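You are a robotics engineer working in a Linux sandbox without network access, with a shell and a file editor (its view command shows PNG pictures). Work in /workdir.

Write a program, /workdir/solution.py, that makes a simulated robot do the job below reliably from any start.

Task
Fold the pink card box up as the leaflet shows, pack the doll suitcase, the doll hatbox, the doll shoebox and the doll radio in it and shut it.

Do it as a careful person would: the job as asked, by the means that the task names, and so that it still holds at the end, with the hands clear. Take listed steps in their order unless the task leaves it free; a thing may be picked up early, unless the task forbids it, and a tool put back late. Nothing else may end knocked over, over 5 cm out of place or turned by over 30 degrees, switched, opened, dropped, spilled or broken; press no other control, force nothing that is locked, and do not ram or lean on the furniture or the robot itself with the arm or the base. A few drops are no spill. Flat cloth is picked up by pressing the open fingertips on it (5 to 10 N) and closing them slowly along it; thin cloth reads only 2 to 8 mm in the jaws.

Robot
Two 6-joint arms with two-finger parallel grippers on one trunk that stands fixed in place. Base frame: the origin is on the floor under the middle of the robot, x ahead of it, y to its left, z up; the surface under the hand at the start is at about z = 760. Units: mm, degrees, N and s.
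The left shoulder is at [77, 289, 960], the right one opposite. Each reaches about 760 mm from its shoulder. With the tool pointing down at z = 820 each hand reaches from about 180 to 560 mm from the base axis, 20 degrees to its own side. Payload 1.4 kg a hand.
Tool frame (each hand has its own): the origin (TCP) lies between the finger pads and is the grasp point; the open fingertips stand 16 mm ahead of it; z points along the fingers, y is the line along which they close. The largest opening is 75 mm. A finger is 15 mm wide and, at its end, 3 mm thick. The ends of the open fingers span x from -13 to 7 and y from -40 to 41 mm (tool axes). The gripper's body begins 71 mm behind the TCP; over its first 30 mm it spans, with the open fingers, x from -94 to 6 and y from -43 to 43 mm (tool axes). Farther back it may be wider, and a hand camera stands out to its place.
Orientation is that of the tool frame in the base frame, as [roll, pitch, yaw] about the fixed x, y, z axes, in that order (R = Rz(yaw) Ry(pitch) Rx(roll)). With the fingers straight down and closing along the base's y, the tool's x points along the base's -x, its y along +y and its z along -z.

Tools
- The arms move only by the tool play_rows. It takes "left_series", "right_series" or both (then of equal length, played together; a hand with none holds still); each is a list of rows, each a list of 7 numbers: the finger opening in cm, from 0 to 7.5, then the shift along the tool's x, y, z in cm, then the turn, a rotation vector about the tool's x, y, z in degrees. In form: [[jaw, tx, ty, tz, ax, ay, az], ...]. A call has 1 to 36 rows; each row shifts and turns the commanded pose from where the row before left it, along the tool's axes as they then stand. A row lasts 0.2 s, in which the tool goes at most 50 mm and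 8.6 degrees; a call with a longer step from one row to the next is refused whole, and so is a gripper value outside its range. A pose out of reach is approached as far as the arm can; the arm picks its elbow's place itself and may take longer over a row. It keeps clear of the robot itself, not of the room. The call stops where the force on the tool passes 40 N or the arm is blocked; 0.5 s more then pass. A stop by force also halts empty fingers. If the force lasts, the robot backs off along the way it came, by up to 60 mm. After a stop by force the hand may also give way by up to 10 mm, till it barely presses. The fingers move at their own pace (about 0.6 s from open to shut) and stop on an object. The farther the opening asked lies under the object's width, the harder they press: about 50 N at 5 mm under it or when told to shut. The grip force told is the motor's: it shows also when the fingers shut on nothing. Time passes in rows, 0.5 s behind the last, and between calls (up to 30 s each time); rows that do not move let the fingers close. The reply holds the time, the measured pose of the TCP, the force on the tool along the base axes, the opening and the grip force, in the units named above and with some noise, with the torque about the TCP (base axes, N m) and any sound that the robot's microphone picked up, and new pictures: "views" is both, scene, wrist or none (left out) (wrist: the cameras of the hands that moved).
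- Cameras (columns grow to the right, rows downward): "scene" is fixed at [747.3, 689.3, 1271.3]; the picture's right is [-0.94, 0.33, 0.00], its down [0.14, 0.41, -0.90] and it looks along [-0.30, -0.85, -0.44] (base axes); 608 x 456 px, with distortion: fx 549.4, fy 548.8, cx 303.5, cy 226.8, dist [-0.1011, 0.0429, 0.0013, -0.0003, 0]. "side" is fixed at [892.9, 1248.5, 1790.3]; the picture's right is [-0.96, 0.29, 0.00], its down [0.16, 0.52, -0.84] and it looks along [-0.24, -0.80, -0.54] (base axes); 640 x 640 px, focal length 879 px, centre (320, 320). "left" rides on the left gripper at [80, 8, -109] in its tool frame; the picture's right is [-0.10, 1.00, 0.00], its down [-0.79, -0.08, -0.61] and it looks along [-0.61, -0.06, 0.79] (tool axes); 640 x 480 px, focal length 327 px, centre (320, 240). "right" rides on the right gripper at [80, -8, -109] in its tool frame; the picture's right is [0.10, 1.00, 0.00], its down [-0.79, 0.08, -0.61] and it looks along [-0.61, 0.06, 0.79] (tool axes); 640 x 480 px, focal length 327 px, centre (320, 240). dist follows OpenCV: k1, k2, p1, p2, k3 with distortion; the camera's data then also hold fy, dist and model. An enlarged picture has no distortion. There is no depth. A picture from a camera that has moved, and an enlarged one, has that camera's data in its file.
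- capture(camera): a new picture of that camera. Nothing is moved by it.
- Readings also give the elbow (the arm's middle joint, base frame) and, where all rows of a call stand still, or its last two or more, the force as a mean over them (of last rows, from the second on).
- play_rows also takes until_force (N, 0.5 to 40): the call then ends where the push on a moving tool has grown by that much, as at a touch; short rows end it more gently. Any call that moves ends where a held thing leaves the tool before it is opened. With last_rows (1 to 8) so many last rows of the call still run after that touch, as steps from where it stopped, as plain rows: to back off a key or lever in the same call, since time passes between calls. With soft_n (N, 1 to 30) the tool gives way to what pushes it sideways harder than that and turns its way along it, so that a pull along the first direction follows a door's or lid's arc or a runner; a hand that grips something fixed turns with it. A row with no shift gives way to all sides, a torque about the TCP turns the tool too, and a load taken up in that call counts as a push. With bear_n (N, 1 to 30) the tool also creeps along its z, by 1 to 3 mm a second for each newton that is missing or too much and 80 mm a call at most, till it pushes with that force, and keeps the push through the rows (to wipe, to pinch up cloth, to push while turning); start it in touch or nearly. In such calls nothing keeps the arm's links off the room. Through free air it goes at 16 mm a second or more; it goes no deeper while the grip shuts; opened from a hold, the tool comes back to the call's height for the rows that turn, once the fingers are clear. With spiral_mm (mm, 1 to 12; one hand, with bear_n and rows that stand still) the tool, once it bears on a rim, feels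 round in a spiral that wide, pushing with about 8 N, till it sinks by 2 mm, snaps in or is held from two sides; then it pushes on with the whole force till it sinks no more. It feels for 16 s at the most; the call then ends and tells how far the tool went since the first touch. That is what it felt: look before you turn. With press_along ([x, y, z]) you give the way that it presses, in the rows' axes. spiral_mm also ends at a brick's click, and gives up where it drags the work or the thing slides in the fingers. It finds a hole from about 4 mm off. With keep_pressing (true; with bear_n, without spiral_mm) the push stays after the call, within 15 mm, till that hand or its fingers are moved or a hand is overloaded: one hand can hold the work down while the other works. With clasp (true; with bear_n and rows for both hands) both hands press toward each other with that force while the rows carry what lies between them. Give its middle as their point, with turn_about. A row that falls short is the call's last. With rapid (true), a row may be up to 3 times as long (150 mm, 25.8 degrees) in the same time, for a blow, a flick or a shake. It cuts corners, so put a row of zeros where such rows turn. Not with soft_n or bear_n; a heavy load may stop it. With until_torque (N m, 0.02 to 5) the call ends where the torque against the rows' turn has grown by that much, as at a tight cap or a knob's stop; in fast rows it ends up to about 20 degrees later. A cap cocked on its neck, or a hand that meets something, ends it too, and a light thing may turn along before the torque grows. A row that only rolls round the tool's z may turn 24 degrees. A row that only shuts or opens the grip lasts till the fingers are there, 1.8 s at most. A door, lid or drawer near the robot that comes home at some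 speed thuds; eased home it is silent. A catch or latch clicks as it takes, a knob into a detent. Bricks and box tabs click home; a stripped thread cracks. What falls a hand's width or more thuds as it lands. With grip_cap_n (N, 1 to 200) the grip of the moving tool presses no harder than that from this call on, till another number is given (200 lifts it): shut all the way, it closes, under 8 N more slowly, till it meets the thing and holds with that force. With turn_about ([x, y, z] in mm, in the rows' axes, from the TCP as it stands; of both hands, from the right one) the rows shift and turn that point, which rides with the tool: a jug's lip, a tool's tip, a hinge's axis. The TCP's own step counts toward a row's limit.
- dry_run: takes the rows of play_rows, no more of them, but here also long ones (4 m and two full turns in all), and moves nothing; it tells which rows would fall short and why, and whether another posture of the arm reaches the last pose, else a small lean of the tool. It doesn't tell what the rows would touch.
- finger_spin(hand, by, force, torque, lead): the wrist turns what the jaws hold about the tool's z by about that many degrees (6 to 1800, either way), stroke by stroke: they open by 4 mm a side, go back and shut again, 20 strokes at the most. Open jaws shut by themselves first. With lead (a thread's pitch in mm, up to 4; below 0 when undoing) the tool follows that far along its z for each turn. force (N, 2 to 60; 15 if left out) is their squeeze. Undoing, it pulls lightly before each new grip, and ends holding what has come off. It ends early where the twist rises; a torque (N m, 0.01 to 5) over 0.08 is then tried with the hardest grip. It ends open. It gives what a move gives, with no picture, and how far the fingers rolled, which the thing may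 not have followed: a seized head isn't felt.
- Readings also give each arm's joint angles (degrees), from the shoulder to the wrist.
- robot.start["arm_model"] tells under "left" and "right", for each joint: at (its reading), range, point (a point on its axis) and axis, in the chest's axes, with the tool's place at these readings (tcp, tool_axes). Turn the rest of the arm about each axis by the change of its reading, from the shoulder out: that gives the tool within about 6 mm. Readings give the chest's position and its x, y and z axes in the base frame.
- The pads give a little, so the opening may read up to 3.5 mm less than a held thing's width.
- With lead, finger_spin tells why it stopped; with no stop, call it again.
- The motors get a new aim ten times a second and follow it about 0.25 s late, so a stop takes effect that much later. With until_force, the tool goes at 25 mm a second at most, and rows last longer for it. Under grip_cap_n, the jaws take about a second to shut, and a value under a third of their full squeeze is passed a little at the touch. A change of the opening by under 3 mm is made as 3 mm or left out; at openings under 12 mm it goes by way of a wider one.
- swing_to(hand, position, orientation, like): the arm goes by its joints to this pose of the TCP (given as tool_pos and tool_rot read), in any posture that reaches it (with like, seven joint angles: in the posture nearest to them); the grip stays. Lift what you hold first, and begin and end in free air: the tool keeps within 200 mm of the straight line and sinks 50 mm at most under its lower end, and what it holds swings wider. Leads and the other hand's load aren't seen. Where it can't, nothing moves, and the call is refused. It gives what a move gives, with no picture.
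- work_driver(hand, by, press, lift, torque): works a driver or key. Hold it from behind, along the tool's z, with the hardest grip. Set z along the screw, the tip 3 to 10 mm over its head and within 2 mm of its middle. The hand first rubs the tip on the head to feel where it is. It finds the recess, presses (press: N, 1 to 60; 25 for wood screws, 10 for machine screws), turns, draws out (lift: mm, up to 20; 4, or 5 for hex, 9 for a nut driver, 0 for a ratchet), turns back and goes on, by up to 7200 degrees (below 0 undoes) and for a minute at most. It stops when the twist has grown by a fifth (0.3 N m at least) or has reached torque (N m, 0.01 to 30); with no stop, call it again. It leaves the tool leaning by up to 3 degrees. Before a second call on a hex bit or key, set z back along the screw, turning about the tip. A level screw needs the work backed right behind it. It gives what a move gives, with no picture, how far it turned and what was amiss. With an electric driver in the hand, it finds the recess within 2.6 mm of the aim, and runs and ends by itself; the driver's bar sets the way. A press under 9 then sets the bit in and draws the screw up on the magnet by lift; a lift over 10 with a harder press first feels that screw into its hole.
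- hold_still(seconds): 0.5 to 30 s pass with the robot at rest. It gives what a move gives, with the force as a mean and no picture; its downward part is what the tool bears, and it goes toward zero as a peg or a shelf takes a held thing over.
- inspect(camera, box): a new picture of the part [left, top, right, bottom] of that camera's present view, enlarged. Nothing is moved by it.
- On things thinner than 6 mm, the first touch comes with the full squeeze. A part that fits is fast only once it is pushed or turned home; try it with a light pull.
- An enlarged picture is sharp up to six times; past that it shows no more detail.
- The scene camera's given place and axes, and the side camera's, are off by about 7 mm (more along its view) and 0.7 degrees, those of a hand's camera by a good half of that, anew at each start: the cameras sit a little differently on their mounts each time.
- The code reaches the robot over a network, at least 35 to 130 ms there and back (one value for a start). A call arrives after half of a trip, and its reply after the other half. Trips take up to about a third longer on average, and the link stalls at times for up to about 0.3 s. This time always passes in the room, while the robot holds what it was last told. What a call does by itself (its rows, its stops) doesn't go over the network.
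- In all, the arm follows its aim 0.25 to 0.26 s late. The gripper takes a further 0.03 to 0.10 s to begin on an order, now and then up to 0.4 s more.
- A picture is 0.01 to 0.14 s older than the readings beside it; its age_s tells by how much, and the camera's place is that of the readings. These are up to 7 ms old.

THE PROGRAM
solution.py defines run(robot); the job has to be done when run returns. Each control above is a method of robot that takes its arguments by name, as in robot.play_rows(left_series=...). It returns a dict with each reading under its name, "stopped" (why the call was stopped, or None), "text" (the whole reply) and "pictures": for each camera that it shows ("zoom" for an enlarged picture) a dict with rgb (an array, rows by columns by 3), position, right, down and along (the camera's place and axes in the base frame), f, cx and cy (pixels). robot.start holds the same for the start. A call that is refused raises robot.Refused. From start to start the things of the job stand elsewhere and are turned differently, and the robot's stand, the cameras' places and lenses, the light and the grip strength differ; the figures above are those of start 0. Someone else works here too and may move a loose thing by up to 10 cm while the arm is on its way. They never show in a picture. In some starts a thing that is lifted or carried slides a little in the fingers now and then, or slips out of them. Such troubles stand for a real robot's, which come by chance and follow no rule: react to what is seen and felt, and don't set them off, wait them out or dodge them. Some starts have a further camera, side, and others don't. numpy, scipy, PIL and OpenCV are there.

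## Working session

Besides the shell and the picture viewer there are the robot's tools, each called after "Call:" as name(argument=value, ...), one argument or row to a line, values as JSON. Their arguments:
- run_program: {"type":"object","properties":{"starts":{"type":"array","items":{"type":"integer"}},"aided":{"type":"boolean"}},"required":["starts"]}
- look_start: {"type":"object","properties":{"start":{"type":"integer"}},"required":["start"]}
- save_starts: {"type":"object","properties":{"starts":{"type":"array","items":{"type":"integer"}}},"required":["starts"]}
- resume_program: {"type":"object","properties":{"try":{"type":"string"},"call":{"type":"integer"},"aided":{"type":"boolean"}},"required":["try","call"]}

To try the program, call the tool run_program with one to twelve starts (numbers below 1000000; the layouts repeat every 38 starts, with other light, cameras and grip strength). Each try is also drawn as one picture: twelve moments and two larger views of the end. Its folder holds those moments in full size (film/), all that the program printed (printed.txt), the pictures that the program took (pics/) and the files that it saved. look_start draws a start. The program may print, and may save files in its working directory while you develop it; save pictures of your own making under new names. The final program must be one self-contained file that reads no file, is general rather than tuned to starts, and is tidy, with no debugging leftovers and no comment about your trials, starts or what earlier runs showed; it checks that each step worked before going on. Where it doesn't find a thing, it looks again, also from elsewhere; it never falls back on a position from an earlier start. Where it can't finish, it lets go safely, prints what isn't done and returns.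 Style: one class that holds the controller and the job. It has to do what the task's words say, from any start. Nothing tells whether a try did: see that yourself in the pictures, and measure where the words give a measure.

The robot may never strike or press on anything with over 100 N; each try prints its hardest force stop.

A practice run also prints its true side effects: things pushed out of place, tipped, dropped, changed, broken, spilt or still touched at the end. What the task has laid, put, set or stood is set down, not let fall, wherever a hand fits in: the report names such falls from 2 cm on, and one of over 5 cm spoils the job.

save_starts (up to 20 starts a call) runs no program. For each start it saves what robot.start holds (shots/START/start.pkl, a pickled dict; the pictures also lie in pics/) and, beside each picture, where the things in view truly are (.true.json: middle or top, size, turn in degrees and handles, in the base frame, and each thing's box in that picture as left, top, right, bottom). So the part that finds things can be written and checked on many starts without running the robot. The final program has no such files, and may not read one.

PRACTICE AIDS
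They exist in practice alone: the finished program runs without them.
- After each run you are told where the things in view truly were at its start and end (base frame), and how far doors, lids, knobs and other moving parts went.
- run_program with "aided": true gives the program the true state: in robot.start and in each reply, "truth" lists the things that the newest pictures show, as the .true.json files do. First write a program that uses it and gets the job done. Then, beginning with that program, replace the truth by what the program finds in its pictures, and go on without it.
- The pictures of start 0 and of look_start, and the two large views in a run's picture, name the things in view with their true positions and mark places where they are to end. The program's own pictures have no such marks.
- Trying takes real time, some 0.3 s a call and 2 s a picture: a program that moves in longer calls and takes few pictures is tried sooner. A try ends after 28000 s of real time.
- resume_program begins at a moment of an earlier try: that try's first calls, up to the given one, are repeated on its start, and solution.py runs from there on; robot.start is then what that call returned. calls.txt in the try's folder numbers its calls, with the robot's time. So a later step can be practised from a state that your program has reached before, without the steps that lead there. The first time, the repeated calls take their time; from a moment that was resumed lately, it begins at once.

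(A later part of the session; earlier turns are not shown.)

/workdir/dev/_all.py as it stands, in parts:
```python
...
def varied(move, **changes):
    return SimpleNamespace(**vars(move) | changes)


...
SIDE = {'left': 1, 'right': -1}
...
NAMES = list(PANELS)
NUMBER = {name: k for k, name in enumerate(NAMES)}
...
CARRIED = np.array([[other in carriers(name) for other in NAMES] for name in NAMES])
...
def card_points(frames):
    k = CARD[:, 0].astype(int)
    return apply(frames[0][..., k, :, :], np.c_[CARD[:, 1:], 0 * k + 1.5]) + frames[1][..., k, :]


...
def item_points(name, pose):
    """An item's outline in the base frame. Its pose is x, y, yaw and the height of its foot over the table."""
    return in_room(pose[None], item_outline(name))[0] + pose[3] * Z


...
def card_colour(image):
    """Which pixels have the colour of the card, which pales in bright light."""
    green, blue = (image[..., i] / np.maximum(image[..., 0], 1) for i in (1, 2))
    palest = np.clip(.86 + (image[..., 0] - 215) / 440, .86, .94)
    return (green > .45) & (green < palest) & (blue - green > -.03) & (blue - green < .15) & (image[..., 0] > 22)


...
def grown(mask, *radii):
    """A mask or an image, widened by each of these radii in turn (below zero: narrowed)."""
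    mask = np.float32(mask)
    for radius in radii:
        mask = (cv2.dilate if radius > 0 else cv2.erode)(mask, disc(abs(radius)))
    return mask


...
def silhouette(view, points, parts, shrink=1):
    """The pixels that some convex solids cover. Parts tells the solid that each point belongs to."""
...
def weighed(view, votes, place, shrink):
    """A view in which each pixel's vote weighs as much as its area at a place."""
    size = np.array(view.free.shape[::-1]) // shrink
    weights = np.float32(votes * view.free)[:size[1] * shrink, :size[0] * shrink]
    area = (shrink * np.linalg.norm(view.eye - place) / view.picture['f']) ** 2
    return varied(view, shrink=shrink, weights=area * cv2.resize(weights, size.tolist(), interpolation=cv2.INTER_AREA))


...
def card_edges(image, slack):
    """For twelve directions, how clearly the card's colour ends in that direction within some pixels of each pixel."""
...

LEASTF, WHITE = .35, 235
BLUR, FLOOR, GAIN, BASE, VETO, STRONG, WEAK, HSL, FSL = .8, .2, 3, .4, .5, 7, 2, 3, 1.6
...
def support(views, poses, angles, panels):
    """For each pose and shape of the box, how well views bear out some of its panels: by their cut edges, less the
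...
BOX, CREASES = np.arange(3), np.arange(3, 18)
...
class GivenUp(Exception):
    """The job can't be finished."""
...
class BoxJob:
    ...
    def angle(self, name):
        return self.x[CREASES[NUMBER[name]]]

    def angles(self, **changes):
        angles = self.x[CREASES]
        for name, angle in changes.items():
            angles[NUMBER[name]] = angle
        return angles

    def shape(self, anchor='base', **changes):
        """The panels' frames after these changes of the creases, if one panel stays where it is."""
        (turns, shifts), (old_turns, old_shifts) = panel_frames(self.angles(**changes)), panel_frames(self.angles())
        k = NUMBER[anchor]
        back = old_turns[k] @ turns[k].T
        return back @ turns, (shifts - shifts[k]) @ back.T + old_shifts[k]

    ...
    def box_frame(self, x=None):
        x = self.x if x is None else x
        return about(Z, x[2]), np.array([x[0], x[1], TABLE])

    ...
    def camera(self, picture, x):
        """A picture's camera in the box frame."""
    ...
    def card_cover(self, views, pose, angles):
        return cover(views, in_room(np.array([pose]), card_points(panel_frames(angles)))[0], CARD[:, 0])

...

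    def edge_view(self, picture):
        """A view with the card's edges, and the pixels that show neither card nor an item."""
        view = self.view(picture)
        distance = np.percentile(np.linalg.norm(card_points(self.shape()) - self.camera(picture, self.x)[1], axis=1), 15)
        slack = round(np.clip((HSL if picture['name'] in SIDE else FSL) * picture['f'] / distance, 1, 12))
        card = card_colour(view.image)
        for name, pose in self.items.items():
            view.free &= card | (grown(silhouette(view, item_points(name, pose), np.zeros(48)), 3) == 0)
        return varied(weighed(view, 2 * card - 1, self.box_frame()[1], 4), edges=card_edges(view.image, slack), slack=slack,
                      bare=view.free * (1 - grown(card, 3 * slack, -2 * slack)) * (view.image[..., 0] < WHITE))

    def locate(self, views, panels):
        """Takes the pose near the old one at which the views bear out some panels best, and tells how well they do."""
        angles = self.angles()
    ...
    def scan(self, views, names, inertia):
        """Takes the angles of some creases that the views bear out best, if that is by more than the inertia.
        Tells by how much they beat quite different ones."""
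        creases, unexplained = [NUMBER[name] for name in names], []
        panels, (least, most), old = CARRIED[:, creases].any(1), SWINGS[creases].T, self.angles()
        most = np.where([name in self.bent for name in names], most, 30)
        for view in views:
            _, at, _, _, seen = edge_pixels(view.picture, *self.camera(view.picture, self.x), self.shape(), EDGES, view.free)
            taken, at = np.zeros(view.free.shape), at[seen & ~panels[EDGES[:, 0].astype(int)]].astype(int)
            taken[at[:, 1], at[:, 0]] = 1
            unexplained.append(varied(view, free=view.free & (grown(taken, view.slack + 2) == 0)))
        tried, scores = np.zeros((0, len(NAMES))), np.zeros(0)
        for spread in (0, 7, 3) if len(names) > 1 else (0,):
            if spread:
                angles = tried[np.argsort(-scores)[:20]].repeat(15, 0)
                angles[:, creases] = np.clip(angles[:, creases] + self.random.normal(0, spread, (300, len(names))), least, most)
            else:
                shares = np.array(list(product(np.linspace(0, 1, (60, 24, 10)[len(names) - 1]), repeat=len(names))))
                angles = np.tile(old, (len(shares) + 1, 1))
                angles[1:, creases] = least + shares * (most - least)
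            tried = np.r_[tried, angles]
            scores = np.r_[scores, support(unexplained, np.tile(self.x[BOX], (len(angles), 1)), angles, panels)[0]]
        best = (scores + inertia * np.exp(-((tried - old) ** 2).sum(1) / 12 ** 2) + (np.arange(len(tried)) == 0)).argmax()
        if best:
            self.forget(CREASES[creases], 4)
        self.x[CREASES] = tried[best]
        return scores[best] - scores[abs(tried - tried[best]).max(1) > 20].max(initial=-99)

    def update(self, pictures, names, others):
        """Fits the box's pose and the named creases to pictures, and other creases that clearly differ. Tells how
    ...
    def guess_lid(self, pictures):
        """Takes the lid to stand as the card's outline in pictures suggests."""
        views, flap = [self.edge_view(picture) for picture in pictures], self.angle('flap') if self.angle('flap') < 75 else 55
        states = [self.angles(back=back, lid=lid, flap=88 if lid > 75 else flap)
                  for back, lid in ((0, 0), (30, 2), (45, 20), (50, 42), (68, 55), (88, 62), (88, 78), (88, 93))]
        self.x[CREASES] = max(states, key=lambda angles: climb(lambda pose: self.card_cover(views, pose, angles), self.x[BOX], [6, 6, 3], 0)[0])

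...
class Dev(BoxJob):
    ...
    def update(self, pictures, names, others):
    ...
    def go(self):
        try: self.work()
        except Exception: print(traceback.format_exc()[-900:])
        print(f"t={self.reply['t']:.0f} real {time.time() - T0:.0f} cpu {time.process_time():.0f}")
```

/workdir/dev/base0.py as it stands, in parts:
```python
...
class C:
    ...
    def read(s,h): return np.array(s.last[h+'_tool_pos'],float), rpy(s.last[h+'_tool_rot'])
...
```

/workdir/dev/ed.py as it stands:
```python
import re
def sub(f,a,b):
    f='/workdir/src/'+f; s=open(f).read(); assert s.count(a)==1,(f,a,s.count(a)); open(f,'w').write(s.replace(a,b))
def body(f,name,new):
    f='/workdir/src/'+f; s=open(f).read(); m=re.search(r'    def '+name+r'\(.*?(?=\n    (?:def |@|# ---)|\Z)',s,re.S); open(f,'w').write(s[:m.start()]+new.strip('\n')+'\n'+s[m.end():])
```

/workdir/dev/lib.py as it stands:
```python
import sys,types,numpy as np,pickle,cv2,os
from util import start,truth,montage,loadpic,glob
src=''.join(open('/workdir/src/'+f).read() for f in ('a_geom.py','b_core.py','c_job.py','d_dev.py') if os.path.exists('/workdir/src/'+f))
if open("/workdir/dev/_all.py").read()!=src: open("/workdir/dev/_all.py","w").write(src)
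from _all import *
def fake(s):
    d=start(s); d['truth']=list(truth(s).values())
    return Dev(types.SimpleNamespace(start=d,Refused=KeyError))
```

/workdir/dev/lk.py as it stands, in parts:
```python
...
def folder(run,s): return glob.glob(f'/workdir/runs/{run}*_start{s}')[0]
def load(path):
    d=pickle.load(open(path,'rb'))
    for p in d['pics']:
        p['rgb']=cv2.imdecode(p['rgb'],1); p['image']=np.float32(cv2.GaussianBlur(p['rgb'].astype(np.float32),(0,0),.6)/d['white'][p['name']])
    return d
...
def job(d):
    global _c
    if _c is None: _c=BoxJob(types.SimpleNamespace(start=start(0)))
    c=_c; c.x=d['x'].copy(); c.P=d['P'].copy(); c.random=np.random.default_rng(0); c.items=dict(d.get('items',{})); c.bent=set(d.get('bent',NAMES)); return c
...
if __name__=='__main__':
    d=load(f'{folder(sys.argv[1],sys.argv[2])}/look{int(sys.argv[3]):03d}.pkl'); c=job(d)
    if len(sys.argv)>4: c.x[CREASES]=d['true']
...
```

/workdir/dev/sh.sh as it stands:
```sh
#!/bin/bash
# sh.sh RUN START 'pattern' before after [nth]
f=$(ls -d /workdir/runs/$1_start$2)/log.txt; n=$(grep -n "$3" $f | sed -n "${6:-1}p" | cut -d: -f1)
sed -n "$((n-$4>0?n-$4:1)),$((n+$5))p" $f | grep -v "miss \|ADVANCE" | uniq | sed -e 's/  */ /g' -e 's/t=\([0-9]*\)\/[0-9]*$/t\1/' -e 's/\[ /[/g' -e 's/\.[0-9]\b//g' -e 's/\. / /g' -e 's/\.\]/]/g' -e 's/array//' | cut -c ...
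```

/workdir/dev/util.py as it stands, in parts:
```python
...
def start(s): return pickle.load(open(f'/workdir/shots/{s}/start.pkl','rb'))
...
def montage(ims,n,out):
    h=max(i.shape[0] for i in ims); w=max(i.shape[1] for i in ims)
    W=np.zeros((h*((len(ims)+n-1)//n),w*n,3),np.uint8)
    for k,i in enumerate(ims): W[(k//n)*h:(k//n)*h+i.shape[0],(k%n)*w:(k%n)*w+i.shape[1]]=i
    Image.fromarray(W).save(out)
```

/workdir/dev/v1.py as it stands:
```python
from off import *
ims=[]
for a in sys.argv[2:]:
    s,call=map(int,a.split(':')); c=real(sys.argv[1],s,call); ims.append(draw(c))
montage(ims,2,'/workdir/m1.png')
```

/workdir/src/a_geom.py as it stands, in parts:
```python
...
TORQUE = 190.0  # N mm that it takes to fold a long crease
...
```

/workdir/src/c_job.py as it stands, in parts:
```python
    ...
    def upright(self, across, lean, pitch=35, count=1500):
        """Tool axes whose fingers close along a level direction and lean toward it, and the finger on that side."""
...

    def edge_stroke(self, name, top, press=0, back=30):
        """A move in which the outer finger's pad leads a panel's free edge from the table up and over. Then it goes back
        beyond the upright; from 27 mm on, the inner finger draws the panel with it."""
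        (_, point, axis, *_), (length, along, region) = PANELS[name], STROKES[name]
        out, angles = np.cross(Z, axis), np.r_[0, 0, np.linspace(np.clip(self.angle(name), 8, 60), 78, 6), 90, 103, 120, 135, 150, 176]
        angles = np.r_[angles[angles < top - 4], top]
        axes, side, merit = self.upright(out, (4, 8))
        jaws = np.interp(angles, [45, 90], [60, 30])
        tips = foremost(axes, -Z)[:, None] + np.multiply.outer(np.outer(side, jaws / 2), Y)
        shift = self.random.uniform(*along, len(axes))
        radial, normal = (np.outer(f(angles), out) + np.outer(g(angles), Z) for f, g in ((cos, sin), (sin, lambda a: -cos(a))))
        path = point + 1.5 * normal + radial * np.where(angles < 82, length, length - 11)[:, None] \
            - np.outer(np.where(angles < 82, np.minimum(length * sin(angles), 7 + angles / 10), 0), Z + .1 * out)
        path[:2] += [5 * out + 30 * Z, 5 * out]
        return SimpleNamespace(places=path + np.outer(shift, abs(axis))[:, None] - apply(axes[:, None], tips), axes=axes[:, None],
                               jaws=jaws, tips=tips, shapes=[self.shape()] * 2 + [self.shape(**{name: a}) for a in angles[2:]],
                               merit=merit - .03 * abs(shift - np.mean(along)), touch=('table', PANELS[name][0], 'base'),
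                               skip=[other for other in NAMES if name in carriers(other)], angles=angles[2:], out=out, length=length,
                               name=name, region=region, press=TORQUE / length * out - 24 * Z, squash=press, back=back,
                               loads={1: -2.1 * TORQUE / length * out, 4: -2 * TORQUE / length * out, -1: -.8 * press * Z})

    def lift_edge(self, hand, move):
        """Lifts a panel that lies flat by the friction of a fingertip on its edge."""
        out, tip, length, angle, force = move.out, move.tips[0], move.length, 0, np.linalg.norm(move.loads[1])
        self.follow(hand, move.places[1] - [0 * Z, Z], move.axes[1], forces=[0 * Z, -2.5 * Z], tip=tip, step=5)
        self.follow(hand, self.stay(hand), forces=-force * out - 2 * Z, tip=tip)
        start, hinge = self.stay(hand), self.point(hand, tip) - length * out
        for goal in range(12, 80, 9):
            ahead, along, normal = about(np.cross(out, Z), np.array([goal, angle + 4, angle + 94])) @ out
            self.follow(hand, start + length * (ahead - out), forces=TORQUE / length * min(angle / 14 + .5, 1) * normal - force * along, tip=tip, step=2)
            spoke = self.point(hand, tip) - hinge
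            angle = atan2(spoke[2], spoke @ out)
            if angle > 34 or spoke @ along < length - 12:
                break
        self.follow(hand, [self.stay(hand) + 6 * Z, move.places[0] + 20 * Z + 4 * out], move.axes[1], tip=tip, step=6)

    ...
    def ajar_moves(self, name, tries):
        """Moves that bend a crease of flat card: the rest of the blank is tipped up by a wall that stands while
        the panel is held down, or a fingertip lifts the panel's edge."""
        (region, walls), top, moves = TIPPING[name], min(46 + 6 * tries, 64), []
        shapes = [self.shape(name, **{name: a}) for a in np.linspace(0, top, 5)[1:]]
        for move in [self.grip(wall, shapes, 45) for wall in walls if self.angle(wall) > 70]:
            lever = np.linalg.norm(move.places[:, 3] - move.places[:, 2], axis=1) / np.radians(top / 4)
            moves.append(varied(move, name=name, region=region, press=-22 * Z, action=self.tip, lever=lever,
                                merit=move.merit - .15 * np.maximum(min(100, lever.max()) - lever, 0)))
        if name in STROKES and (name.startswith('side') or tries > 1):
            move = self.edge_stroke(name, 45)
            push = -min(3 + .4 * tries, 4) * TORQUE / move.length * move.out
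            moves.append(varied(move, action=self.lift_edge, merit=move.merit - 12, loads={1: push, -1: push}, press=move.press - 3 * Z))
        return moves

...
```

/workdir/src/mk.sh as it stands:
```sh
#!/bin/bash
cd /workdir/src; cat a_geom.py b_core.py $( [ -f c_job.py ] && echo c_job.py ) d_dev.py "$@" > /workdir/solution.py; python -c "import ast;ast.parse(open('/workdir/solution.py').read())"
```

```bash
cd /workdir/dev; python lk.py 081 53 55 t
```

```text
['break_back', 'advance'] ['back', 'lid'] true [ 0. 90. 80. 99. 33. -0. 54. 91. 90. 93. 97. 92. 90. 92. 93.] sd [2.  2.  0.1]
left [ 0.2  0.6 -0.1  2.6  1.  -1.7 -1.4  1.8 -4.  -0.   0.6  0.  11.5  3.2 -0.4  0.5 -0.6]
right [ 0.1  0.5 -0.3 -0.4  0.   0.9 -0.4  2.8 -3.5 -0.3 -0.1  0.  -1.7  3.4 -2.1  0.  -0.6]
```

View /workdir/m1.png

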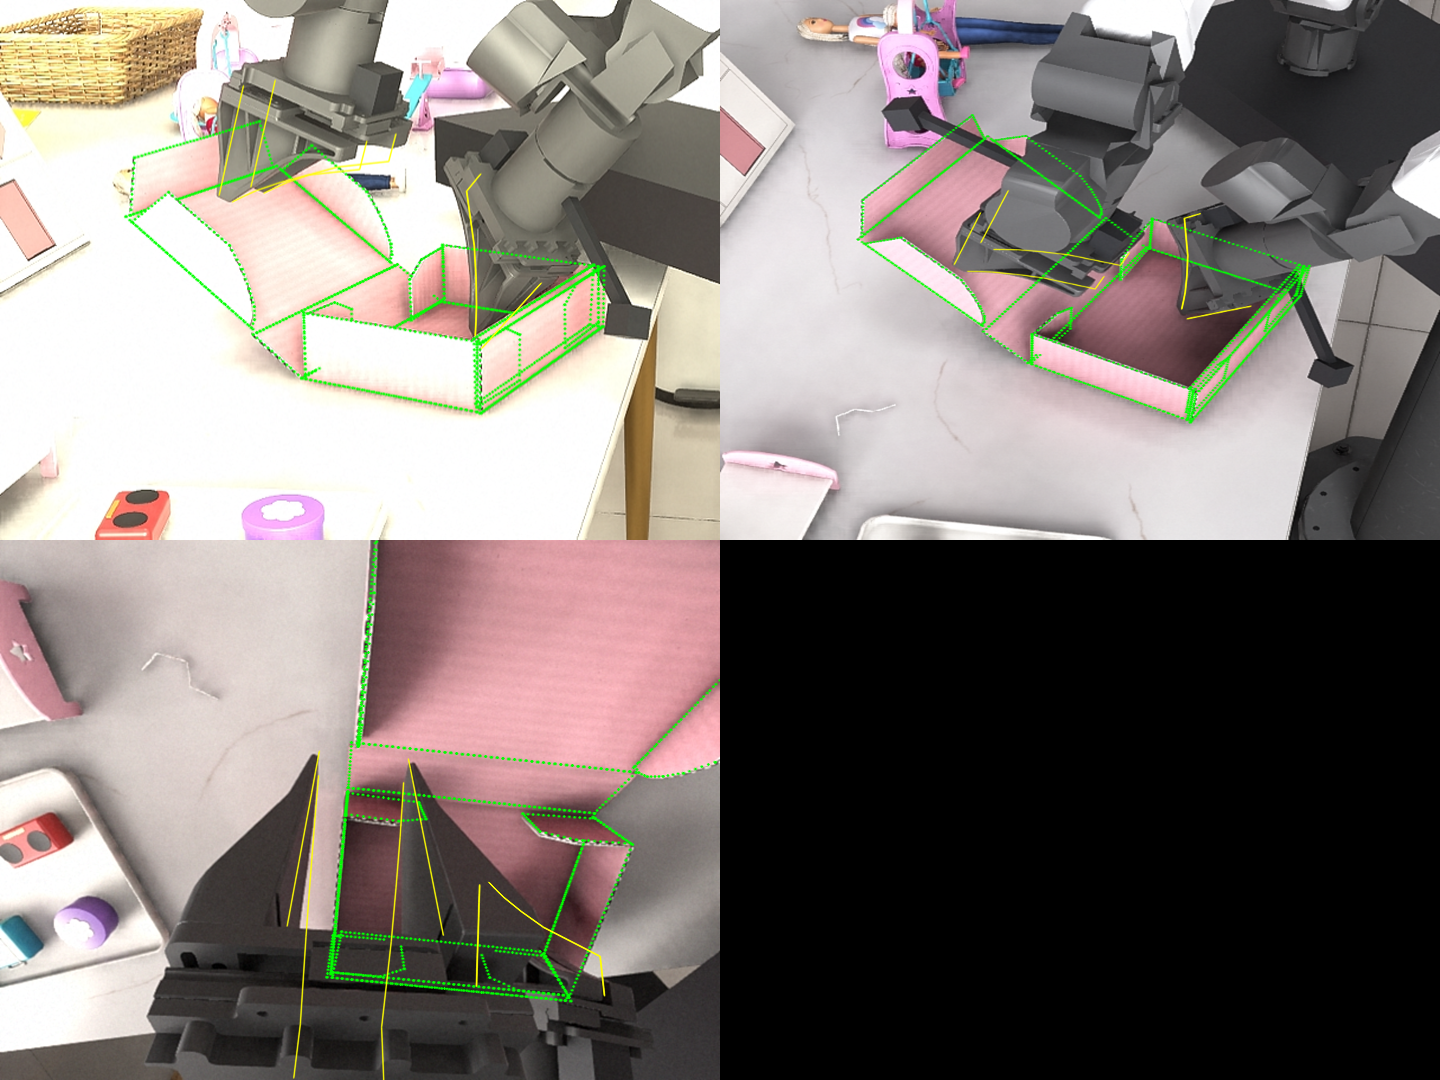

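```bash
cd /workdir/dev; cat > v2.py <<'E'
from lk import *
d=load(f'{folder(sys.argv[1],sys.argv[2])}/look{int(sys.argv[3]):03d}.pkl'); c=job(d); c.x[CREASES]=d['true']; ims=[]
views=[c.edge_view(p) for p in d['pics']]
for v in views[:2]:
    m=card_colour(v.image); im=v.picture['rgb'].copy(); im[m]=im[m]//2+[0,100,0]; im[v.bare>0]=im[v.bare>0]//2+[0,0,100]
    ims+= [cv2.resize(im,(720,540)),cv2.resize(np.uint8(np.dstack([v.edges.max(0)*255]*3)),(720,540))]
    print(v.picture['name'],d['white'][v.picture['name']])
for st in (dict(),dict(back=88,lid=93,flap=88)):
    a=c.angles(**st); print(st,[round(c.card_cover([v],c.x[BOX],a)) for v in views],[support([v],c.x[None,BOX],a[None],CARRIED[:,NUMBER['back']]) for v in views])
montage(ims,2,'/workdir/m1.png')
E
python v2.py 081 53 55
```

```text
scene [1.1 1.  0.9]
side [1. 1. 1.]
{} [-8386, 27830, 83225] [(array([-34.4], dtype=float32), array([128])), (array([39.1], dtype=float32), array([111])), (array([31.9], dtype=float32), array([67]))]
{'back': 88, 'lid': 93, 'flap': 88} [-272, 17435, 14726] [(array([11.6], dtype=float32), array([64])), (array([-7.8], dtype=float32), array([25])), (array([4.2], dtype=float32), array([65]))]
```

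View /workdir/m1.png

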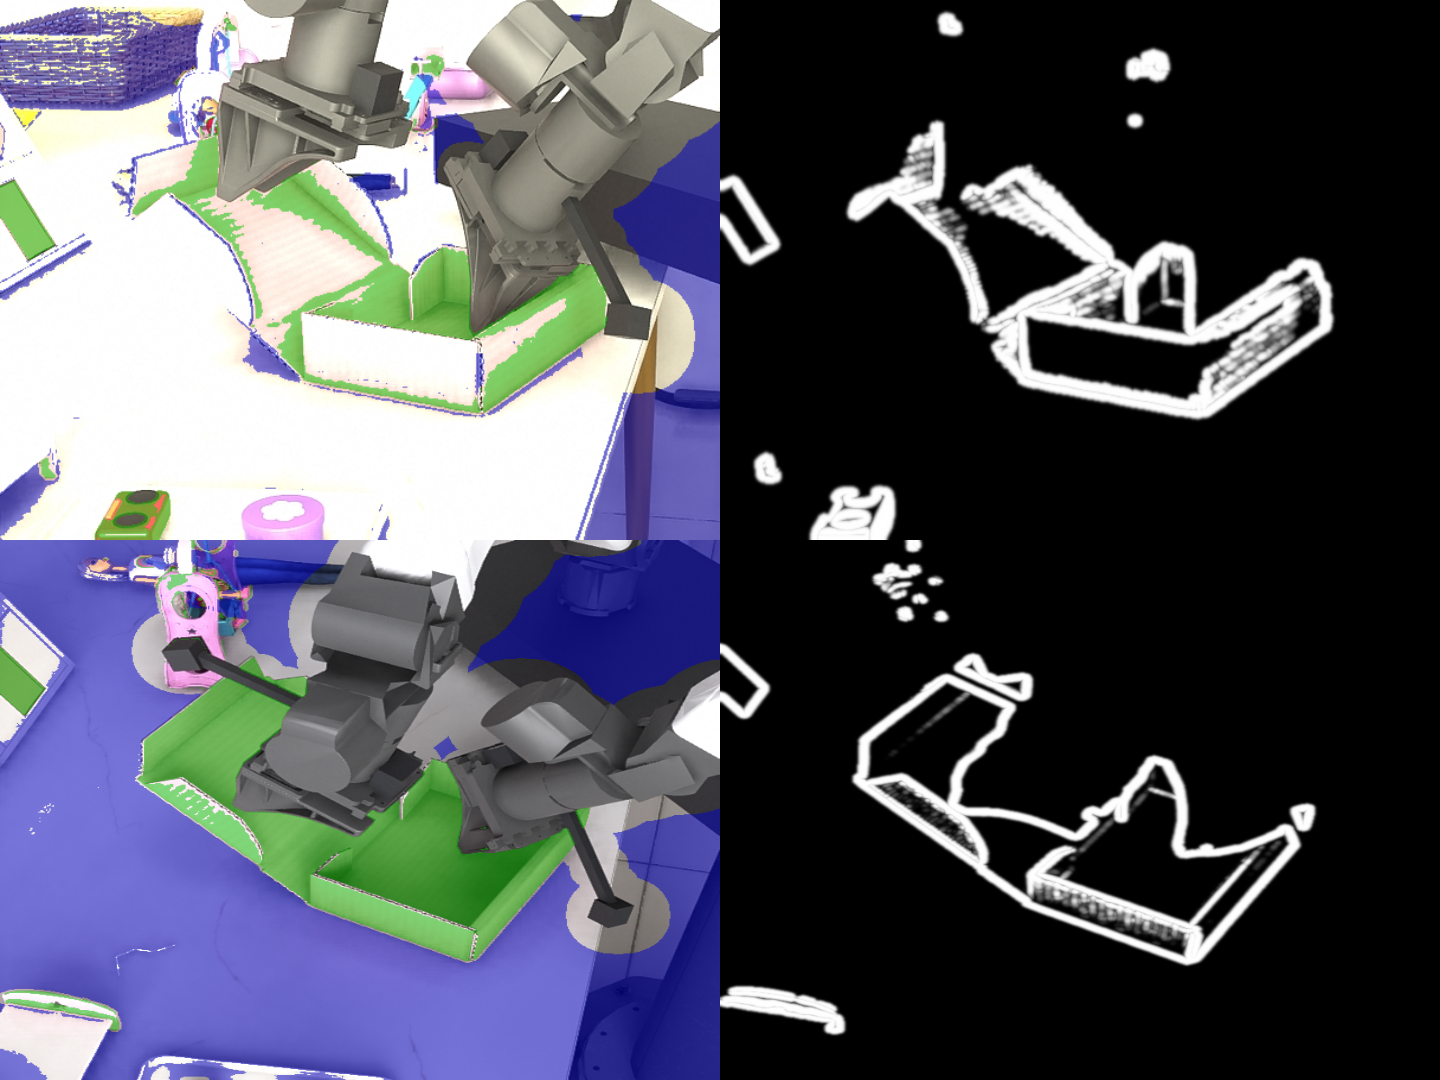

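```bash
cd /workdir/dev; python - <<'E'
from ed import *
body('b_core.py','edge_view','''    def edge_view(self, picture):
        """A view with the card's edges, and the pixels that show neither card nor an item. Glare tells nothing."""
        view = self.view(picture)
        distance = np.percentile(np.linalg.norm(card_points(self.shape()) - self.camera(picture, self.x)[1], axis=1), 15)
        slack = round(np.clip((HSL if picture['name'] in SIDE else FSL) * picture['f'] / distance, 1, 12))
        card = card_colour(view.image)
        glare = (picture['rgb'][..., 0] > WHITE) & ~card
        view.free &= grown(glare, 3, -3 - slack) == 0
        for name, pose in self.items.items():
            view.free &= card | (grown(silhouette(view, item_points(name, pose), np.zeros(48)), 3) == 0)
        return varied(weighed(view, 2 * card - 1 + glare, self.box_frame()[1], 4), edges=card_edges(view.image, slack), slack=slack,
                      bare=(view.free & ~glare) * (1 - grown(card, 3 * slack, -2 * slack)))
''')
sub('b_core.py','''        most = np.where([name in self.bent for name in names], most, 30)
''','''        reach = np.where([name in ('back', 'lid') for name in names], 30, 360)
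        least = np.maximum(least, old[creases] - reach)
        most = np.minimum(np.where([name in self.bent for name in names], most, 30), old[creases] + reach)
''')
sub('a_geom.py','.35, 235','.35, 238')
E
cat > rg.py <<'E'
from lk import *
import _all, re, importlib.util
def mod(tag):
    src=''.join(open(f'/workdir/dev/{f}_old{tag}.py').read() for f in ('a_geom','b_core','c_job'))
    m=types.ModuleType('old'); exec(src,m.__dict__); return m
OLD=mod(17); oc=OLD.BoxJob(types.SimpleNamespace(start=start(0)))
def test(path):
    d=load(path); out=[]
    for k in (0,1):
        c=job(d)
        if not k:
            for a in ('x','P','random','items','bent'): setattr(oc,a,getattr(c,a))
            c=oc
        c.clicks=d['clicks']; c.trace=lambda *a:None
        if 'lid' in d['names'] and 'back' in d['names']: c.guess_lid(d['pics'])
        q,db=c.update(d['pics'],d['names'],d['others'])
        bad=[f'{n}:{a:.0f}/{b:.0f}' for n,a,b in zip(NAMES,c.angles(),d['true']) if abs(a-b)>12 and n in (*d['names'],*d['others'])]
        out.append(f"q{100*q:.0f} {' '.join(bad)} {'?'*len(db)}")
    print(path.split('runs/')[1][:-4],d['who'][0],' | '.join(out),flush=True)
if __name__=='__main__':
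    for a in sys.argv[1:]:
        r,s,n=a.split(':'); test(f'/workdir/runs/{r}_start{s}/look{int(n):03d}.pkl')
E
python rg.py 081:53:55 081:53:50 081:53:40 081:53:30 081:53:20 080:44:47 080:44:66 080:44:70 | cut -c1-160; for d in /workdir/runs/08[01]_start*; do python - $d <<'E'
import sys,re
d=sys.argv[1]; prev=set(); o=[]
for l in open(d+'/log.txt'):
    m=re.match(r'\s+look (\d+) ',l)
    if m:
        bad={n for n,a,b in re.findall(r'(\w+):(-?\d+)/(-?\d+)',l) if abs(int(a)-int(b))>18}
        if bad-prev: o.append(m[1]+','.join(bad-prev))
        prev=bad
print(d[-11:],*o)
E
done
```

```text
081_start53/look055 break_back q-0 back:82/33 lid:88/-0 ? | q48  
081_start53/look050 arrange q1   | q36  
081_start53/look040 fold_flat q17  ? | q40  ?
081_start53/look030 advance q6   | q48  
081_start53/look020 arrange q25   | q53  
080_start44/look047 slide q31 wingR:56/96  | q43  
080_start44/look066 slide q34 wingL:56/96  | q44 wingL:82/96 ?
080_start44/look070 slide q23 wingR:56/96  | q38 wingR:56/96 ?
080_start39 10sideR,rearR 43flap 66back 90flap 92lid 93back
080_start40 59flap
080_start42 42wingL 46wingL 57flap
080_start43 9rearL 15rearR 45flap
080_start44 8earR 16sideR,rearR 27earR 47wingR 57wingL 64flap 66wingL 70wingR 85flap
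080_start45 13sideR,rearR 14earR
080_start46 13sideR 14rearR
080_start48 66flap
080_start49 2earR
080_start51 15sideR,earR,rearR 19rearL 72flap
080_start63 19rearL 68flap
080_start66 44wingR
081_start52 4earL,sideL,rearL
081_start53 17rearR 23rearR 45wingL 48wingL 55back,lid 61wingL 66wingL 75wingL
081_start54
081_start56
081_start57 14earR 15sideR
081_start58 27inner,top
081_start59 6earR 9earR
081_start61 52flap 65flap
081_start62 10sideR,rearR 11earR 37wingR,rearL,wingL,rearR 39rearL 68flap
081_start64 4sideL,rearL,earL 13rearR,sideR,earR 59flap
081_start87 38rearR
```

```bash
cd /workdir/dev; python - <<'E' > /tmp/rglist
import glob,re,random
random.seed(1)
for d in sorted(glob.glob('/workdir/runs/08[01]_start*')):
    prev=set(); r,s=d.split('/')[-1].split('_start')
    for l in open(d+'/log.txt'):
        m=re.match(r'\s+look (\d+) ',l)
        if m:
            bad={n for n,a,b in re.findall(r'(\w+):(-?\d+)/(-?\d+)',l) if abs(int(a)-int(b))>18}
            if bad-prev or 'back:' in l and 'lid:' in l and s!='53' or random.random()<.06: print(f'{r}:{s}:{m[1]}')
            prev=bad
E
wc -l /tmp/rglist; cp rg.py rg_run.py; (export OMP_NUM_THREADS=1 OPENBLAS_NUM_THREADS=1; nohup python rg_run.py $(cat /tmp/rglist) > /tmp/rg.txt 2>&1 &) ; ./sh.sh 081 59 'STEP sideL ajar' 0 75 | grep -v "STEP" | cut -c1-150
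```

```text
213 /tmp/rglist
 chose left q [49 67 49 31 73 -10] lean 35 at [-121 -26 20 ] hold (([36, 6, 19]), 21) 2s
 look 1 n4 q50 off [-0 0 0 ] box [314 -246 -159]
185 r lead tip [37 4 11] err [3 -1 -0] F [-0 -0 0] w 0 t321
187 r lead tip [33 6 13] err [1 -1 1] F [0 -0 1] w 0 t322
189 r pin tip [33 9 -0] err [0 1 -2] F [3 -0 23] w 0 t324
191 l lift_edge tip [-148 -22 -0] err [1 0 0] F [0 -2 5] w 59 t326
193 l lift_edge tip [-134 -21 -0] err [14 0 -0] F [-9 -4 1] w 60 t328
195 l lift_edge tip [-134 -20 9] err [-0 1 0] F [-11 -0 -2] w 61 sideL=9 t330
197 l lift_edge tip [-131 -20 12] err [-0 1 -4] F [-13 3 -2 ] w 61 sideL=12 t332
199 l lift_edge tip [-126 -24 11] err [1 -2 -11] F [-13 -0 -1] w 61 sideL=12 box [309 -248 -158] t333
201 l lift_edge tip [-16 -33 11] err [106 -12 -18] F [0 2 -0] w 59 sideL=0 t335
203 l lift_edge tip [-154 -22 49] err [-0 0 -0] F [3 -6 -0] w 59 t341
 look 2 n3 q49 off [-1 -0 0 ] sideL:-0/0 
 chose left q [51 61 60 25 77 -8] lean 34 at [-121 -35 18] hold (([36, 6, 19]), 21) 2s
 look 3 n3 q49 off [-1 -0 0 ] 
213 l lift_edge tip [-147 -33 -0] err [1 -1 0] F [2 -7 4] w 59 t350
215 l lift_edge tip [-133 -32 -0] err [14 1 0] F [-11 -1 1] w 61 t352
217 l lift_edge tip [-133 -31 8] err [-1 1 -1 ] F [-13 -0 -1] w 61 sideL=8 t354
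219 l lift_edge tip [-49 -31 11] err [81 0 -5] F [0 2 -0] w 59 sideL=-0 box [303 -251 -155] t355
221 l lift_edge tip [-153 -31 51] err [-0 0 1] F [0 -2 0 ] w 59 t361
 look 4 n3 q44 off [-1 -0 -0] sideL:-1/0 
 chose left q [51 60 63 23 77 -5] lean 35 at [-121 -31 19] hold (([36, 6, 19]), 21) 2s
 look 5 n3 q46 off [-1 -0 -0] 
231 l lift_edge tip [-149 -29 -0] err [0 -1 0] F [-1 -1 5] w 59 t371
233 l lift_edge tip [-133 -27 1] err [15 2 1] F [-12 -0 2] w 61 t372
235 l lift_edge tip [-131 -26 9 ] err [1 0 -2] F [-14 2 -1] w 61 sideL=8 t374
237 l lift_edge tip [-5 -41 10] err [124 -14 -7] F [-0 -2 0] w 59 sideL=-0 box [296 -255 -153] t376
239 l lift_edge tip [-152 -25 51 ] err [0 2 1 ] F [1 -5 0] w 59 t383
 look 6 n3 q48 ['earR'] off [-1 -0 -0] earR:-25/0 sideL:-1/0 
 vantage ['earR']
 look 7 n4 q46 off [-1 -1 -0] sideL:-1/0 
 chose left q [53 67 45 42 82 -5] lean 25 at [-120 -38 18] hold (([36, 6, 19]), 21) 2s
 look 8 n3 q47 off [-0 -1 -0] 
254 l lift_edge tip [-148 -36 0] err [1 1 1] F [0 0 5 ] w 59 t408
256 l lift_edge tip [-132 -36 0] err [15 0 0] F [-12 -5 1] w 61 t410
258 l lift_edge tip [-32 -37 14] err [99 -1 3] F [3 -2 -0] w 59 box [293 -256 -152] t412
260 l lift_edge tip [-153 -36 51] err [-0 1 1] F [0 -5 0] w 59 t418
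 look 9 n3 q47 ['earR'] off [-0 -1 -0] earR:-36/0 sideL:-0/0 
 vantage ['earR']
 look 10 n4 q42 ['earR'] off [-0 -1 -0] earR:-44/0 sideL:-0/0 
 vantage ['earR']
 look 11 n5 q39 ['earR'] off [-0 -1 -0] earR:-45/0 sideL:-0/0 
 chose left q [53 55 73 17 81 -2] lean 34 at [-120 -42 18] hold (([36, 6, 19]), 21) 2s
 look 12 n3 q49 off [-1 -1 -0] earR:-45/0 
280 l lift_edge tip [-147 -38 -0] err [1 0 0] F [1 -2 6] w 59 t461
282 l lift_edge tip [-133 -37 0] err [14 1 0] F [-13 -2 2] w 61 t463
284 l lift_edge tip [-125 -40 6] err [7 -2 -3] F [-13 1 -0] w 61 sideL=5 box [288 -260 -150] t465
286 l lift_edge tip [-117 -42 10 ] err [13 -4 -7] F [-14 0 -2] w 61 sideL=9 box [283 -265 -149] t466
288 l lift_edge tip [-152 -38 46 ] err [0 0 -4 ] F [-0 -1 -1] w 59 sideL=0 t469
 look 13 n3 q42 off [-0 -1 0] earR:-45/0 sideL:-0/0 
293 l withdraw tip [-136 -27 55 ] err [1 1 2] F [1 -3 -0] w 59 t473
296 l withdraw tip [-139 -40 130] err [-0 0 -5] F [0 -0 -2] w 75 t477
298 r withdraw tip [15 3 5] err [1 -1 4] F [-1 1 2] w 0 t478
300 r withdraw tip [16 9 90] err [0 -1 1] F [-0 -1 -0] w 0 t482
```

```bash
cd /workdir/dev; for s in 57 52 64; do ./sh.sh 081 $s 'STEP sideL ajar' 0 $([ $s = 57 ] && echo 56 || echo 17) | grep "chose\|lift_edge\|pin" | cut -c1-120; echo; done
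```

```text
 chose left q [49 63 52 44 87 21] lean 16 at [-122 2 20] hold (([41, 8, 19]), 22) 2s
187 r pin tip [39 11 -1] err [2 1 -3] F [4 0 26] w 0 t336
189 l lift_edge tip [-150 -0 0] err [-0 -0 1] F [-1 -2 4] w 59 t338
191 l lift_edge tip [-70 -2 10] err [80 -2 10] F [-0 -0 -0] w 60 t340
193 l lift_edge tip [10 -9 49] err [80 -6 29] F [1 4 -1] w 60 t342
195 l lift_edge tip [-154 -1 44] err [-0 -1 -5] F [0 3 -0] w 60 t350
 chose right q [-14 17 138 27 80 14 ] lean 11 at [122 -17 19] hold (([-57, -18, 19]), 13) 0s
200 r unpin tip [38 8 33] err [1 -1 -1] F [0 -0 -0] w 0 t356
212 l pin tip [-53 -30 -4] err [1 -10 -6] F [-2 2 25] w 0 t369
214 r lift_edge tip [151 -16 -0] err [1 -1 0] F [-0 -0 6] w 59 t372
216 r lift_edge tip [140 -16 0] err [-10 0 1 ] F [8 0 1] w 60 t373
218 r lift_edge tip [139 -16 10 ] err [-0 -0 -0] F [10 -0 -2] w 60 sideR=11 t375
220 r lift_edge tip [137 -16 16] err [-0 -0 -1] F [11 -0 -3] w 60 sideR=19 t377
222 r lift_edge tip [133 -16 23] err [-0 0 -0] F [11 -1 0] w 60 sideR=29 t378
224 r lift_edge tip [129 -16 30] err [-0 -0 0] F [11 0 2] w 60 sideR=39 t380
226 r lift_edge tip [155 -14 49] err [1 -0 -0] F [-0 0 -1] w 59 sideR=15 t382
 chose left q [49 63 52 44 88 21] lean 16 at [-121 4 20 ] hold (([59, 48, 18]), 9) 4s
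231 l unpin tip [-55 -20 30] err [-1 -0 -4] F [0 0 -1] w 0 t389
245 r pin tip [60 41 -0] err [2 -3 -3 ] F [4 -0 23] w 0 t404
247 l lift_edge tip [-149 2 0] err [0 0 1] F [1 3 6] w 60 t407
249 l lift_edge tip [-134 1 2] err [14 -0 1] F [-11 -2 2] w 61 t408
251 l lift_edge tip [-133 2 16 ] err [0 1 3] F [-13 0 -1] w 61 sideL=14 t410
253 l lift_edge tip [-130 1 19] err [0 0 -0] F [-12 1 -1] w 61 sideL=18 t412
255 l lift_edge tip [-126 0 26 ] err [1 -0 -0] F [-14 -3 2 ] w 61 sideL=29 t414
257 l lift_edge tip [-30 -14 35] err [93 -16 2] F [-1 -3 0 ] w 60 sideL=9 t415
259 l lift_edge tip [-154 0 44] err [-1 -1 -5] F [2 2 0] w 60 t421
 chose left q [50 57 64 35 91 22] lean 20 at [-121 0 19] hold (([59, 48, 18]), 9) 3s
269 r pin tip [59 41 -0] err [2 -3 -2] F [2 1 22] w 0 t430

 chose left q [44 65 49 60 83 12] lean 7 at [-121 11 18] hold (([47, 38, 19]), 19) 5s
180 r pin tip [50 38 0] err [4 -1 -2] F [3 0 27 ] w 0 t294
182 l lift_edge tip [-150 3 0] err [-0 -2 1] F [-0 -1 4] w 59 t296
184 l lift_edge tip [-138 3 2 ] err [12 -0 1] F [-10 1 3] w 60 t298
186 l lift_edge tip [-136 3 8] err [0 0 -3] F [-11 -3 -2] w 61 sideL=7 t300
188 l lift_edge tip [-134 3 15] err [-0 0 -3] F [-12 3 -2] w 61 sideL=15 t301
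190 l lift_edge tip [-133 2 22] err [-1 -0 -3] F [-12 0 -1] w 61 sideL=24 t303
192 l lift_edge tip [-130 2 24] err [-3 -0 -7] F [-13 -0 0] w 61 sideL=27 t304
194 l lift_edge tip [-119 2 39] err [2 -0 2] F [-9 -0 5] w 60 sideL=52 t306
196 l lift_edge tip [-154 -1 43] err [-1 -7 -6] F [0 4 -1] w 59 sideL=22 t308

 chose left q [48 63 53 62 81 14] lean 7 at [-121 -13 19] hold (([45, -13, 19]), 25) 1s
171 r pin tip [48 -16 1] err [5 -3 -0] F [4 -0 28] w 0 t303
173 l lift_edge tip [-150 -8 -0] err [-0 -0 0] F [-0 -5 4] w 60 t305
175 l lift_edge tip [-138 -9 1] err [12 -0 1] F [-10 -3 2] w 60 t307
177 l lift_edge tip [-136 -8 9] err [0 0 -2] F [-10 -1 -1] w 60 sideL=8 t308
179 l lift_edge tip [-135 -8 14] err [-0 0 -4] F [-13 -2 -2] w 60 sideL=14 t310
181 l lift_edge tip [-132 -9 20] err [-1 -0 -5] F [-11 2 -1 ] w 60 sideL=21 t311
183 l lift_edge tip [-131 -9 24] err [-4 0 -7 ] F [-12 0 2] w 60 sideL=27 t313
185 l lift_edge tip [-125 -9 32] err [-3 -0 -4] F [-13 -2 4] w 60 sideL=40 t314
187 l lift_edge tip [-154 -10 46] err [-1 -2 -3] F [1 6 -0] w 60 sideL=17 t316
 chose left q [49 58 63 50 85 15] lean 10 at [-121 4 19 ] hold (([45, -13, 19]), 25) 2s
```

```bash
cd /workdir/src; cat e27.py; cat e22.py; wc -l /tmp/rg.txt
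```

```text
class Exp(Dev):
    n = 0

    def keep(self, p):
        pickle.dump(slim(p), open(f'tile{self.n:03d}.pkl', 'wb')); self.n += 1

    def probe(self):
        self.look_around()
        self.save(f'at{self.calls:03d}.pkl')
        for name, picture in self.fixed.items():
            axes, eye = self.camera(picture, self.x)
            ring = np.array([(380 * cos(a), 60 + 380 * sin(a), 0) for a in range(0, 360, 10)])
            px, size = project(picture, (ring - eye) @ axes), np.array(picture['rgb'].shape[1::-1])
            lo, hi = np.clip(px.min(0), 0, size), np.clip(px.max(0), 0, size)
            w, h = 152, 114
            for x in np.linspace(lo[0], hi[0] - w, int((hi[0] - lo[0]) / (w - 6)) + 1):
                for y in np.linspace(lo[1], hi[1] - h, int((hi[1] - lo[1]) / (h - 6)) + 1):
                    self.keep(self.shoot(name, [x, y, x + w, y + h]))
        plain = self.shoot

        def shoot(name, box=None):
            p = plain(name, box)
            if name in SIDE:
                self.keep(p)
                for x in (0, 213, 426):
                    for y in (0, 150):
                        self.keep(plain(name, [x, y, x + 213, y + 160]))
            return p
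        self.shoot = shoot
        self.survey(3)
        print('tiles', self.n, f"t={self.reply['t']:.0f} real {time.time() - T0:.0f} cpu {time.process_time():.0f}")


def run(robot):
    Exp(robot).probe()


def run(robot):
    c = Dev(robot); c.load('/workdir/runs/069_start34', 594)
    c.go()
8 /tmp/rg.txt
```

```bash
cd /workdir/dev; python - <<'E'
from ed import *
sub('c_job.py','''    def edge_stroke(self, name, top, press=0, back=30):''','''    def edge_stroke(self, name, top, press=0, back=30, lean=6):''')
sub('c_job.py','''self.upright(out, (4, 8))''','''self.upright(out, (lean - 2, lean + 2))''')
sub('c_job.py','''            move = self.edge_stroke(name, 45)
            push = -min(3 + .4 * tries, 4) * TORQUE / move.length * move.out
            moves.append(varied(move, action=self.lift_edge, merit=move.merit - 12, loads={1: push, -1: push}, press=move.press - 3 * Z))
''','''            move = self.edge_stroke(name, 45, lean=LEAN)
            push = -min(3 + .3 * tries, 3.6) * TORQUE / move.length * move.out
            moves.append(varied(move, action=self.lift_edge, merit=move.merit - 12, loads={1: push, -1: push}, press=-.5 * push - 31 * Z))
''')
sub('c_job.py','''forces=-force * out - 2 * Z, tip=tip)''','''forces=-force * out - DOWNF * Z, tip=tip)''')
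sub('a_geom.py','LEASTF, WHITE = .35, 238','LEASTF, WHITE, LEAN, DOWNF = .35, 238, 6, 4.5')
E
cd ../src; cat > e28.py <<'E'


class Exp(Dev):
    def advance(self, groups):
        if self.angle('sideL') > 4.5: raise GivenUp('ok')
        super().advance(groups)


def run(robot):
    c = Exp(robot); c.quiet = False; c.record = False; c.load('/workdir/runs/081_start59', 175)
    c.go()
E
./mk.sh e28.py
```

```text
(no output)
```

Call:
resume_program(
  try="081_start59",
  call=175,
  aided=true,
)

```text
start 59: the program ran to its end; ended at 360 s after 44 calls; force stops 0; side effects: none; picture: runs/082_start59/film.png
truly, at the start (base frame, mm): pink card box middle [314.0, -246.0, 761.0], turned -159.0 degrees; doll suitcase middle [469.0, 117.0, 773.0], turned -125.0 degrees; pink card box inside top [315.0, -247.0, 763.0], turned -159.0 degrees; doll hatbox middle [414.0, 43.0, 773.0], turned -129.0 degrees; doll shoebox middle [536.0, 63.0, 773.0], turned -136.0 degrees; doll radio middle [478.0, -8.0, 772.0], turned -123.0 degrees; pink card box front wall middle [280.0, -156.0, 761.0], turned to -0.0 degrees (shut 90.0, open 0.0); pink card box left side middle [427.0, -202.0, 761.0], turned to 0.0 degrees (shut 90.0, open 0.0); pink card box wall top middle [270.0, -130.0, 761.0], turned to -0.0 degrees (shut 90.0, open 0.0); pink card box back wall middle [349.0, -335.0, 761.0], turned to -0.0 degrees (shut 90.0, open 0.0); pink card box left front ear middle [392.0, -111.0, 761.0], turned to -0.0 degrees (shut 90.0, open 0.0); pink card box inner wall middle [261.0, -105.0, 761.0], turned to 0.0 degrees (shut 90.0, open 0.0); pink card box right side middle [202.0, -289.0, 761.0], turned to 0.0 degrees (shut 90.0, open 0.0);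 pink card box left back ear middle [461.0, -291.0, 761.0], turned to 0.0 degrees (shut 90.0, open 0.0); pink card box right front ear middle [167.0, -198.0, 761.0], turned to -0.0 degrees (shut 90.0, open 0.0); pink card box right back ear middle [236.0, -377.0, 761.0], turned to 0.0 degrees (shut 90.0, open 0.0)
truly, at the end (base frame, mm): pink card box middle [312.0, -245.0, 762.0], turned -158.0 degrees; doll suitcase middle [469.0, 117.0, 773.0], turned -125.0 degrees; pink card box inside top [312.0, -246.0, 763.0], turned -158.0 degrees; doll hatbox middle [414.0, 43.0, 773.0], turned -129.0 degrees; doll shoebox middle [536.0, 63.0, 773.0], turned -136.0 degrees; doll radio middle [478.0, -8.0, 772.0], turned -123.0 degrees; pink card box back wall middle [348.0, -333.0, 762.0], turned to 0.0 degrees (shut 90.0, open 0.0); red dress doll right leg middle [239.0, -580.0, 858.0], turned to 66.0 degrees (shut 0.0, open 90.0); pink card box right back ear middle [236.0, -378.0, 762.0], turned to 0.0 degrees (shut 90.0, open 0.0); pink card box right side middle [200.0, -290.0, 762.0], turned to 0.0 degrees (shut 90.0, open 0.0); red dress doll right arm middle [247.0, -610.0, 876.0], turned to 45.5 degrees (shut 0.0, open 170.0); red dress doll left leg middle [243.0, -580.0, 837.0], turned to 25.0 degrees (shut 0.0, open 90.0); pink card box lid middle [382.0, -417.0, 762.0], turned to -0.0 degrees (shut 90.0, open 0.0); pink card box right lid wing middle [281.0, -461.0, 762.0], turned to 0.0 degrees (shut 90.0, open 0.0); red dress doll middle [249.0, -614.0, 858.0], turned -141.0 degrees; toy swing middle [247.0, -601.0, 865.0], turned -125.0 degrees
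truly, parts that move: pink card box front wall turns from 90 (shut) to 0 (open) degrees: -0 at the start, -0 to -0 on the way, 0 at the end; pink card box left side turns from 90 (shut) to 0 (open) degrees: 0 at the start, 0 to 37.2 on the way, 14 at the end; pink card box wall top turns from 90 (shut) to 0 (open) degrees: -0 at the start, -0 to -0 on the way, -0 at the end; pink card box back wall turns from 90 (shut) to 0 (open) degrees: -0 at the start, -0 to -0 on the way, 0 at the end; pink card box left front ear turns from 90 (shut) to 0 (open) degrees: -0 at the start, -0 to -0 on the way, 0 at the end; pink card box inner wall turns from 90 (shut) to 0 (open) degrees: 0 at the start, 0 to 0 on the way, -0 at the end; pink card box right side turns from 90 (shut) to 0 (open) degrees: 0 at the start, 0 to 0 on the way, 0 at the end; pink card box left back ear turns from 90 (shut) to 0 (open) degrees: 0 at the start, 0 to 0 on the way, 0 at the end
ADVANCE call 175 ['sideL ajar', 'sideR ajar']
      STEP sideL ajar
   chose left q [ 49.8  66.7  50.1  31.5  74.2 -10.7] lean 35 at [-121.6  -28.4   19.7] hold (array([55.5, 18.3, 18.9]), 4) 1s
   look 1 n4 q51  off [-0.7  0.2  0. ] box [ 314. -246. -159.]
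185 r lead tip [59.1 11.8 12.2] err [ 2.  -1.   0.2] F [ 0.2  0.2 -0.6] w 0.0  t=321/200
      miss [-2.   1.  -0.2]
187 r pin tip [61.4 11.4  0.6] err [ 5.9 -2.2 -1.3] F [ 3.8 -0.1 27. ] w 0.0  t=324/203
189 l lift_edge tip [-148.1  -25.3   -0.1] err [ 1.5 -0.2  0.9] F [ 0.3 -0.4  4. ] w 59.9  t=326/206
191 l lift_edge tip [-134.6  -25.5   -0.6] err [13.5 -0.2 -0.5] F [-11.1   2.9   6.4] w 60.8  t=328/208
193 l lift_edge tip [-133.2  -23.8    9. ] err [ 0.3  1.7 -0.4] F [-13.3   1.2  -0.8] w 61.0 sideL=9 t=330/211
195 l lift_edge tip [-131.9  -24.    14.1] err [-0.6  1.6 -2.5] F [-11.5  -0.4  -1.6] w 61.0 sideL=14 t=331/212
197 l lift_edge tip [-129.7  -28.    14.9] err [-1.5 -2.5 -8.6] F [-14.4   3.7  -1.6] w 61.2 box [ 312. -245. -158.] t=333/215
199 l lift_edge tip [-125.2  -27.9   23.7] err [-1.3 -2.4 -5.9] F [-15.    4.1   0.4] w 61.0 sideL=26 t=334/217
201 l lift_edge tip [-120.5  -29.7   29.4] err [-1.9 -4.1 -5.7] F [-12.8  -1.    3.7] w 61.0 sideL=37 t=336/219
203 l lift_edge tip [-155.1  -24.1   51.4] err [-1.5  1.   1.4] F [ 1.8 -4.2 -0.7] w 59.9 sideL=14 t=339/222
   look 2 n3 q49  off [-1.7 -0.3  0.3] sideL:14/14 
ok
208 l withdraw tip [-127.7  -13.4   56.2] err [ 0.8  0.9 -2.6] F [-0.2 -0.3 -0.5] w 59.9  t=342/230
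211 l withdraw tip [-130.2  -27.2  131.3] err [ 0.   0.3 -5.5] F [ 1.5 -2.  -1. ] w 75.1  t=346/235
213 r withdraw tip [58.9 16.7  3.8] err [ 0.1 -0.7  2.2] F [-0.3  0.7  2. ] w 0.0  t=347/236
215 r withdraw tip [60.  15.4 90.5] err [ 0.8 -0.4  1.7] F [ 0.3 -0.3 -0.3] w 0.0  t=350/238
not done: sideL, sideR ajar, sideR, rearL, rearR, earL, earR, front ajar, front wall, wingL ajar, wingR ajar, flap ajar, wingL, wingR, flap, back wall, suitcase, hatbox, shoebox, radio, lid
t=360 real 245 cpu 6
```

```bash
cd /workdir/dev; python v1.py 081 87:242 87:306 87:387 59:175; grep "slide from\|TROUBLE" /workdir/runs/081_start87/log.txt; grep -i "tie" /workdir/runs/081_start87/printed.txt; ls /workdir/runs/081_start87/film
```

```text
   slide from [ 261.5 -171.6  199.8] to [ 333.4 -161.5  226.4] tilt 6 in 8
   slide from [ 326.  -166.3  226. ] to [ 338.  -154.3  226. ] tilt 6 in 1
   slide from [ 331.4 -159.8  225.6] to [ 339.9 -135.6  575.6] tilt 5 in 1
TROUBLE the box has no place where the arms reach it
   slide from [ 334.9 -134.8  575.3] to [ 344.4 -159.   585.3] tilt 5 in 1
   slide from [ 336.7 -164.2  584.6] to [ 345.4 -140.2  934.6] tilt 5 in 1
00_0s.png
01_41s.png
02_72s.png
03_120s.png
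04_198s.png
05_288s.png
06_360s.png
07_536s.png
08_733s.png
09_953s.png
10_1060s.png
11_1206s.png
```

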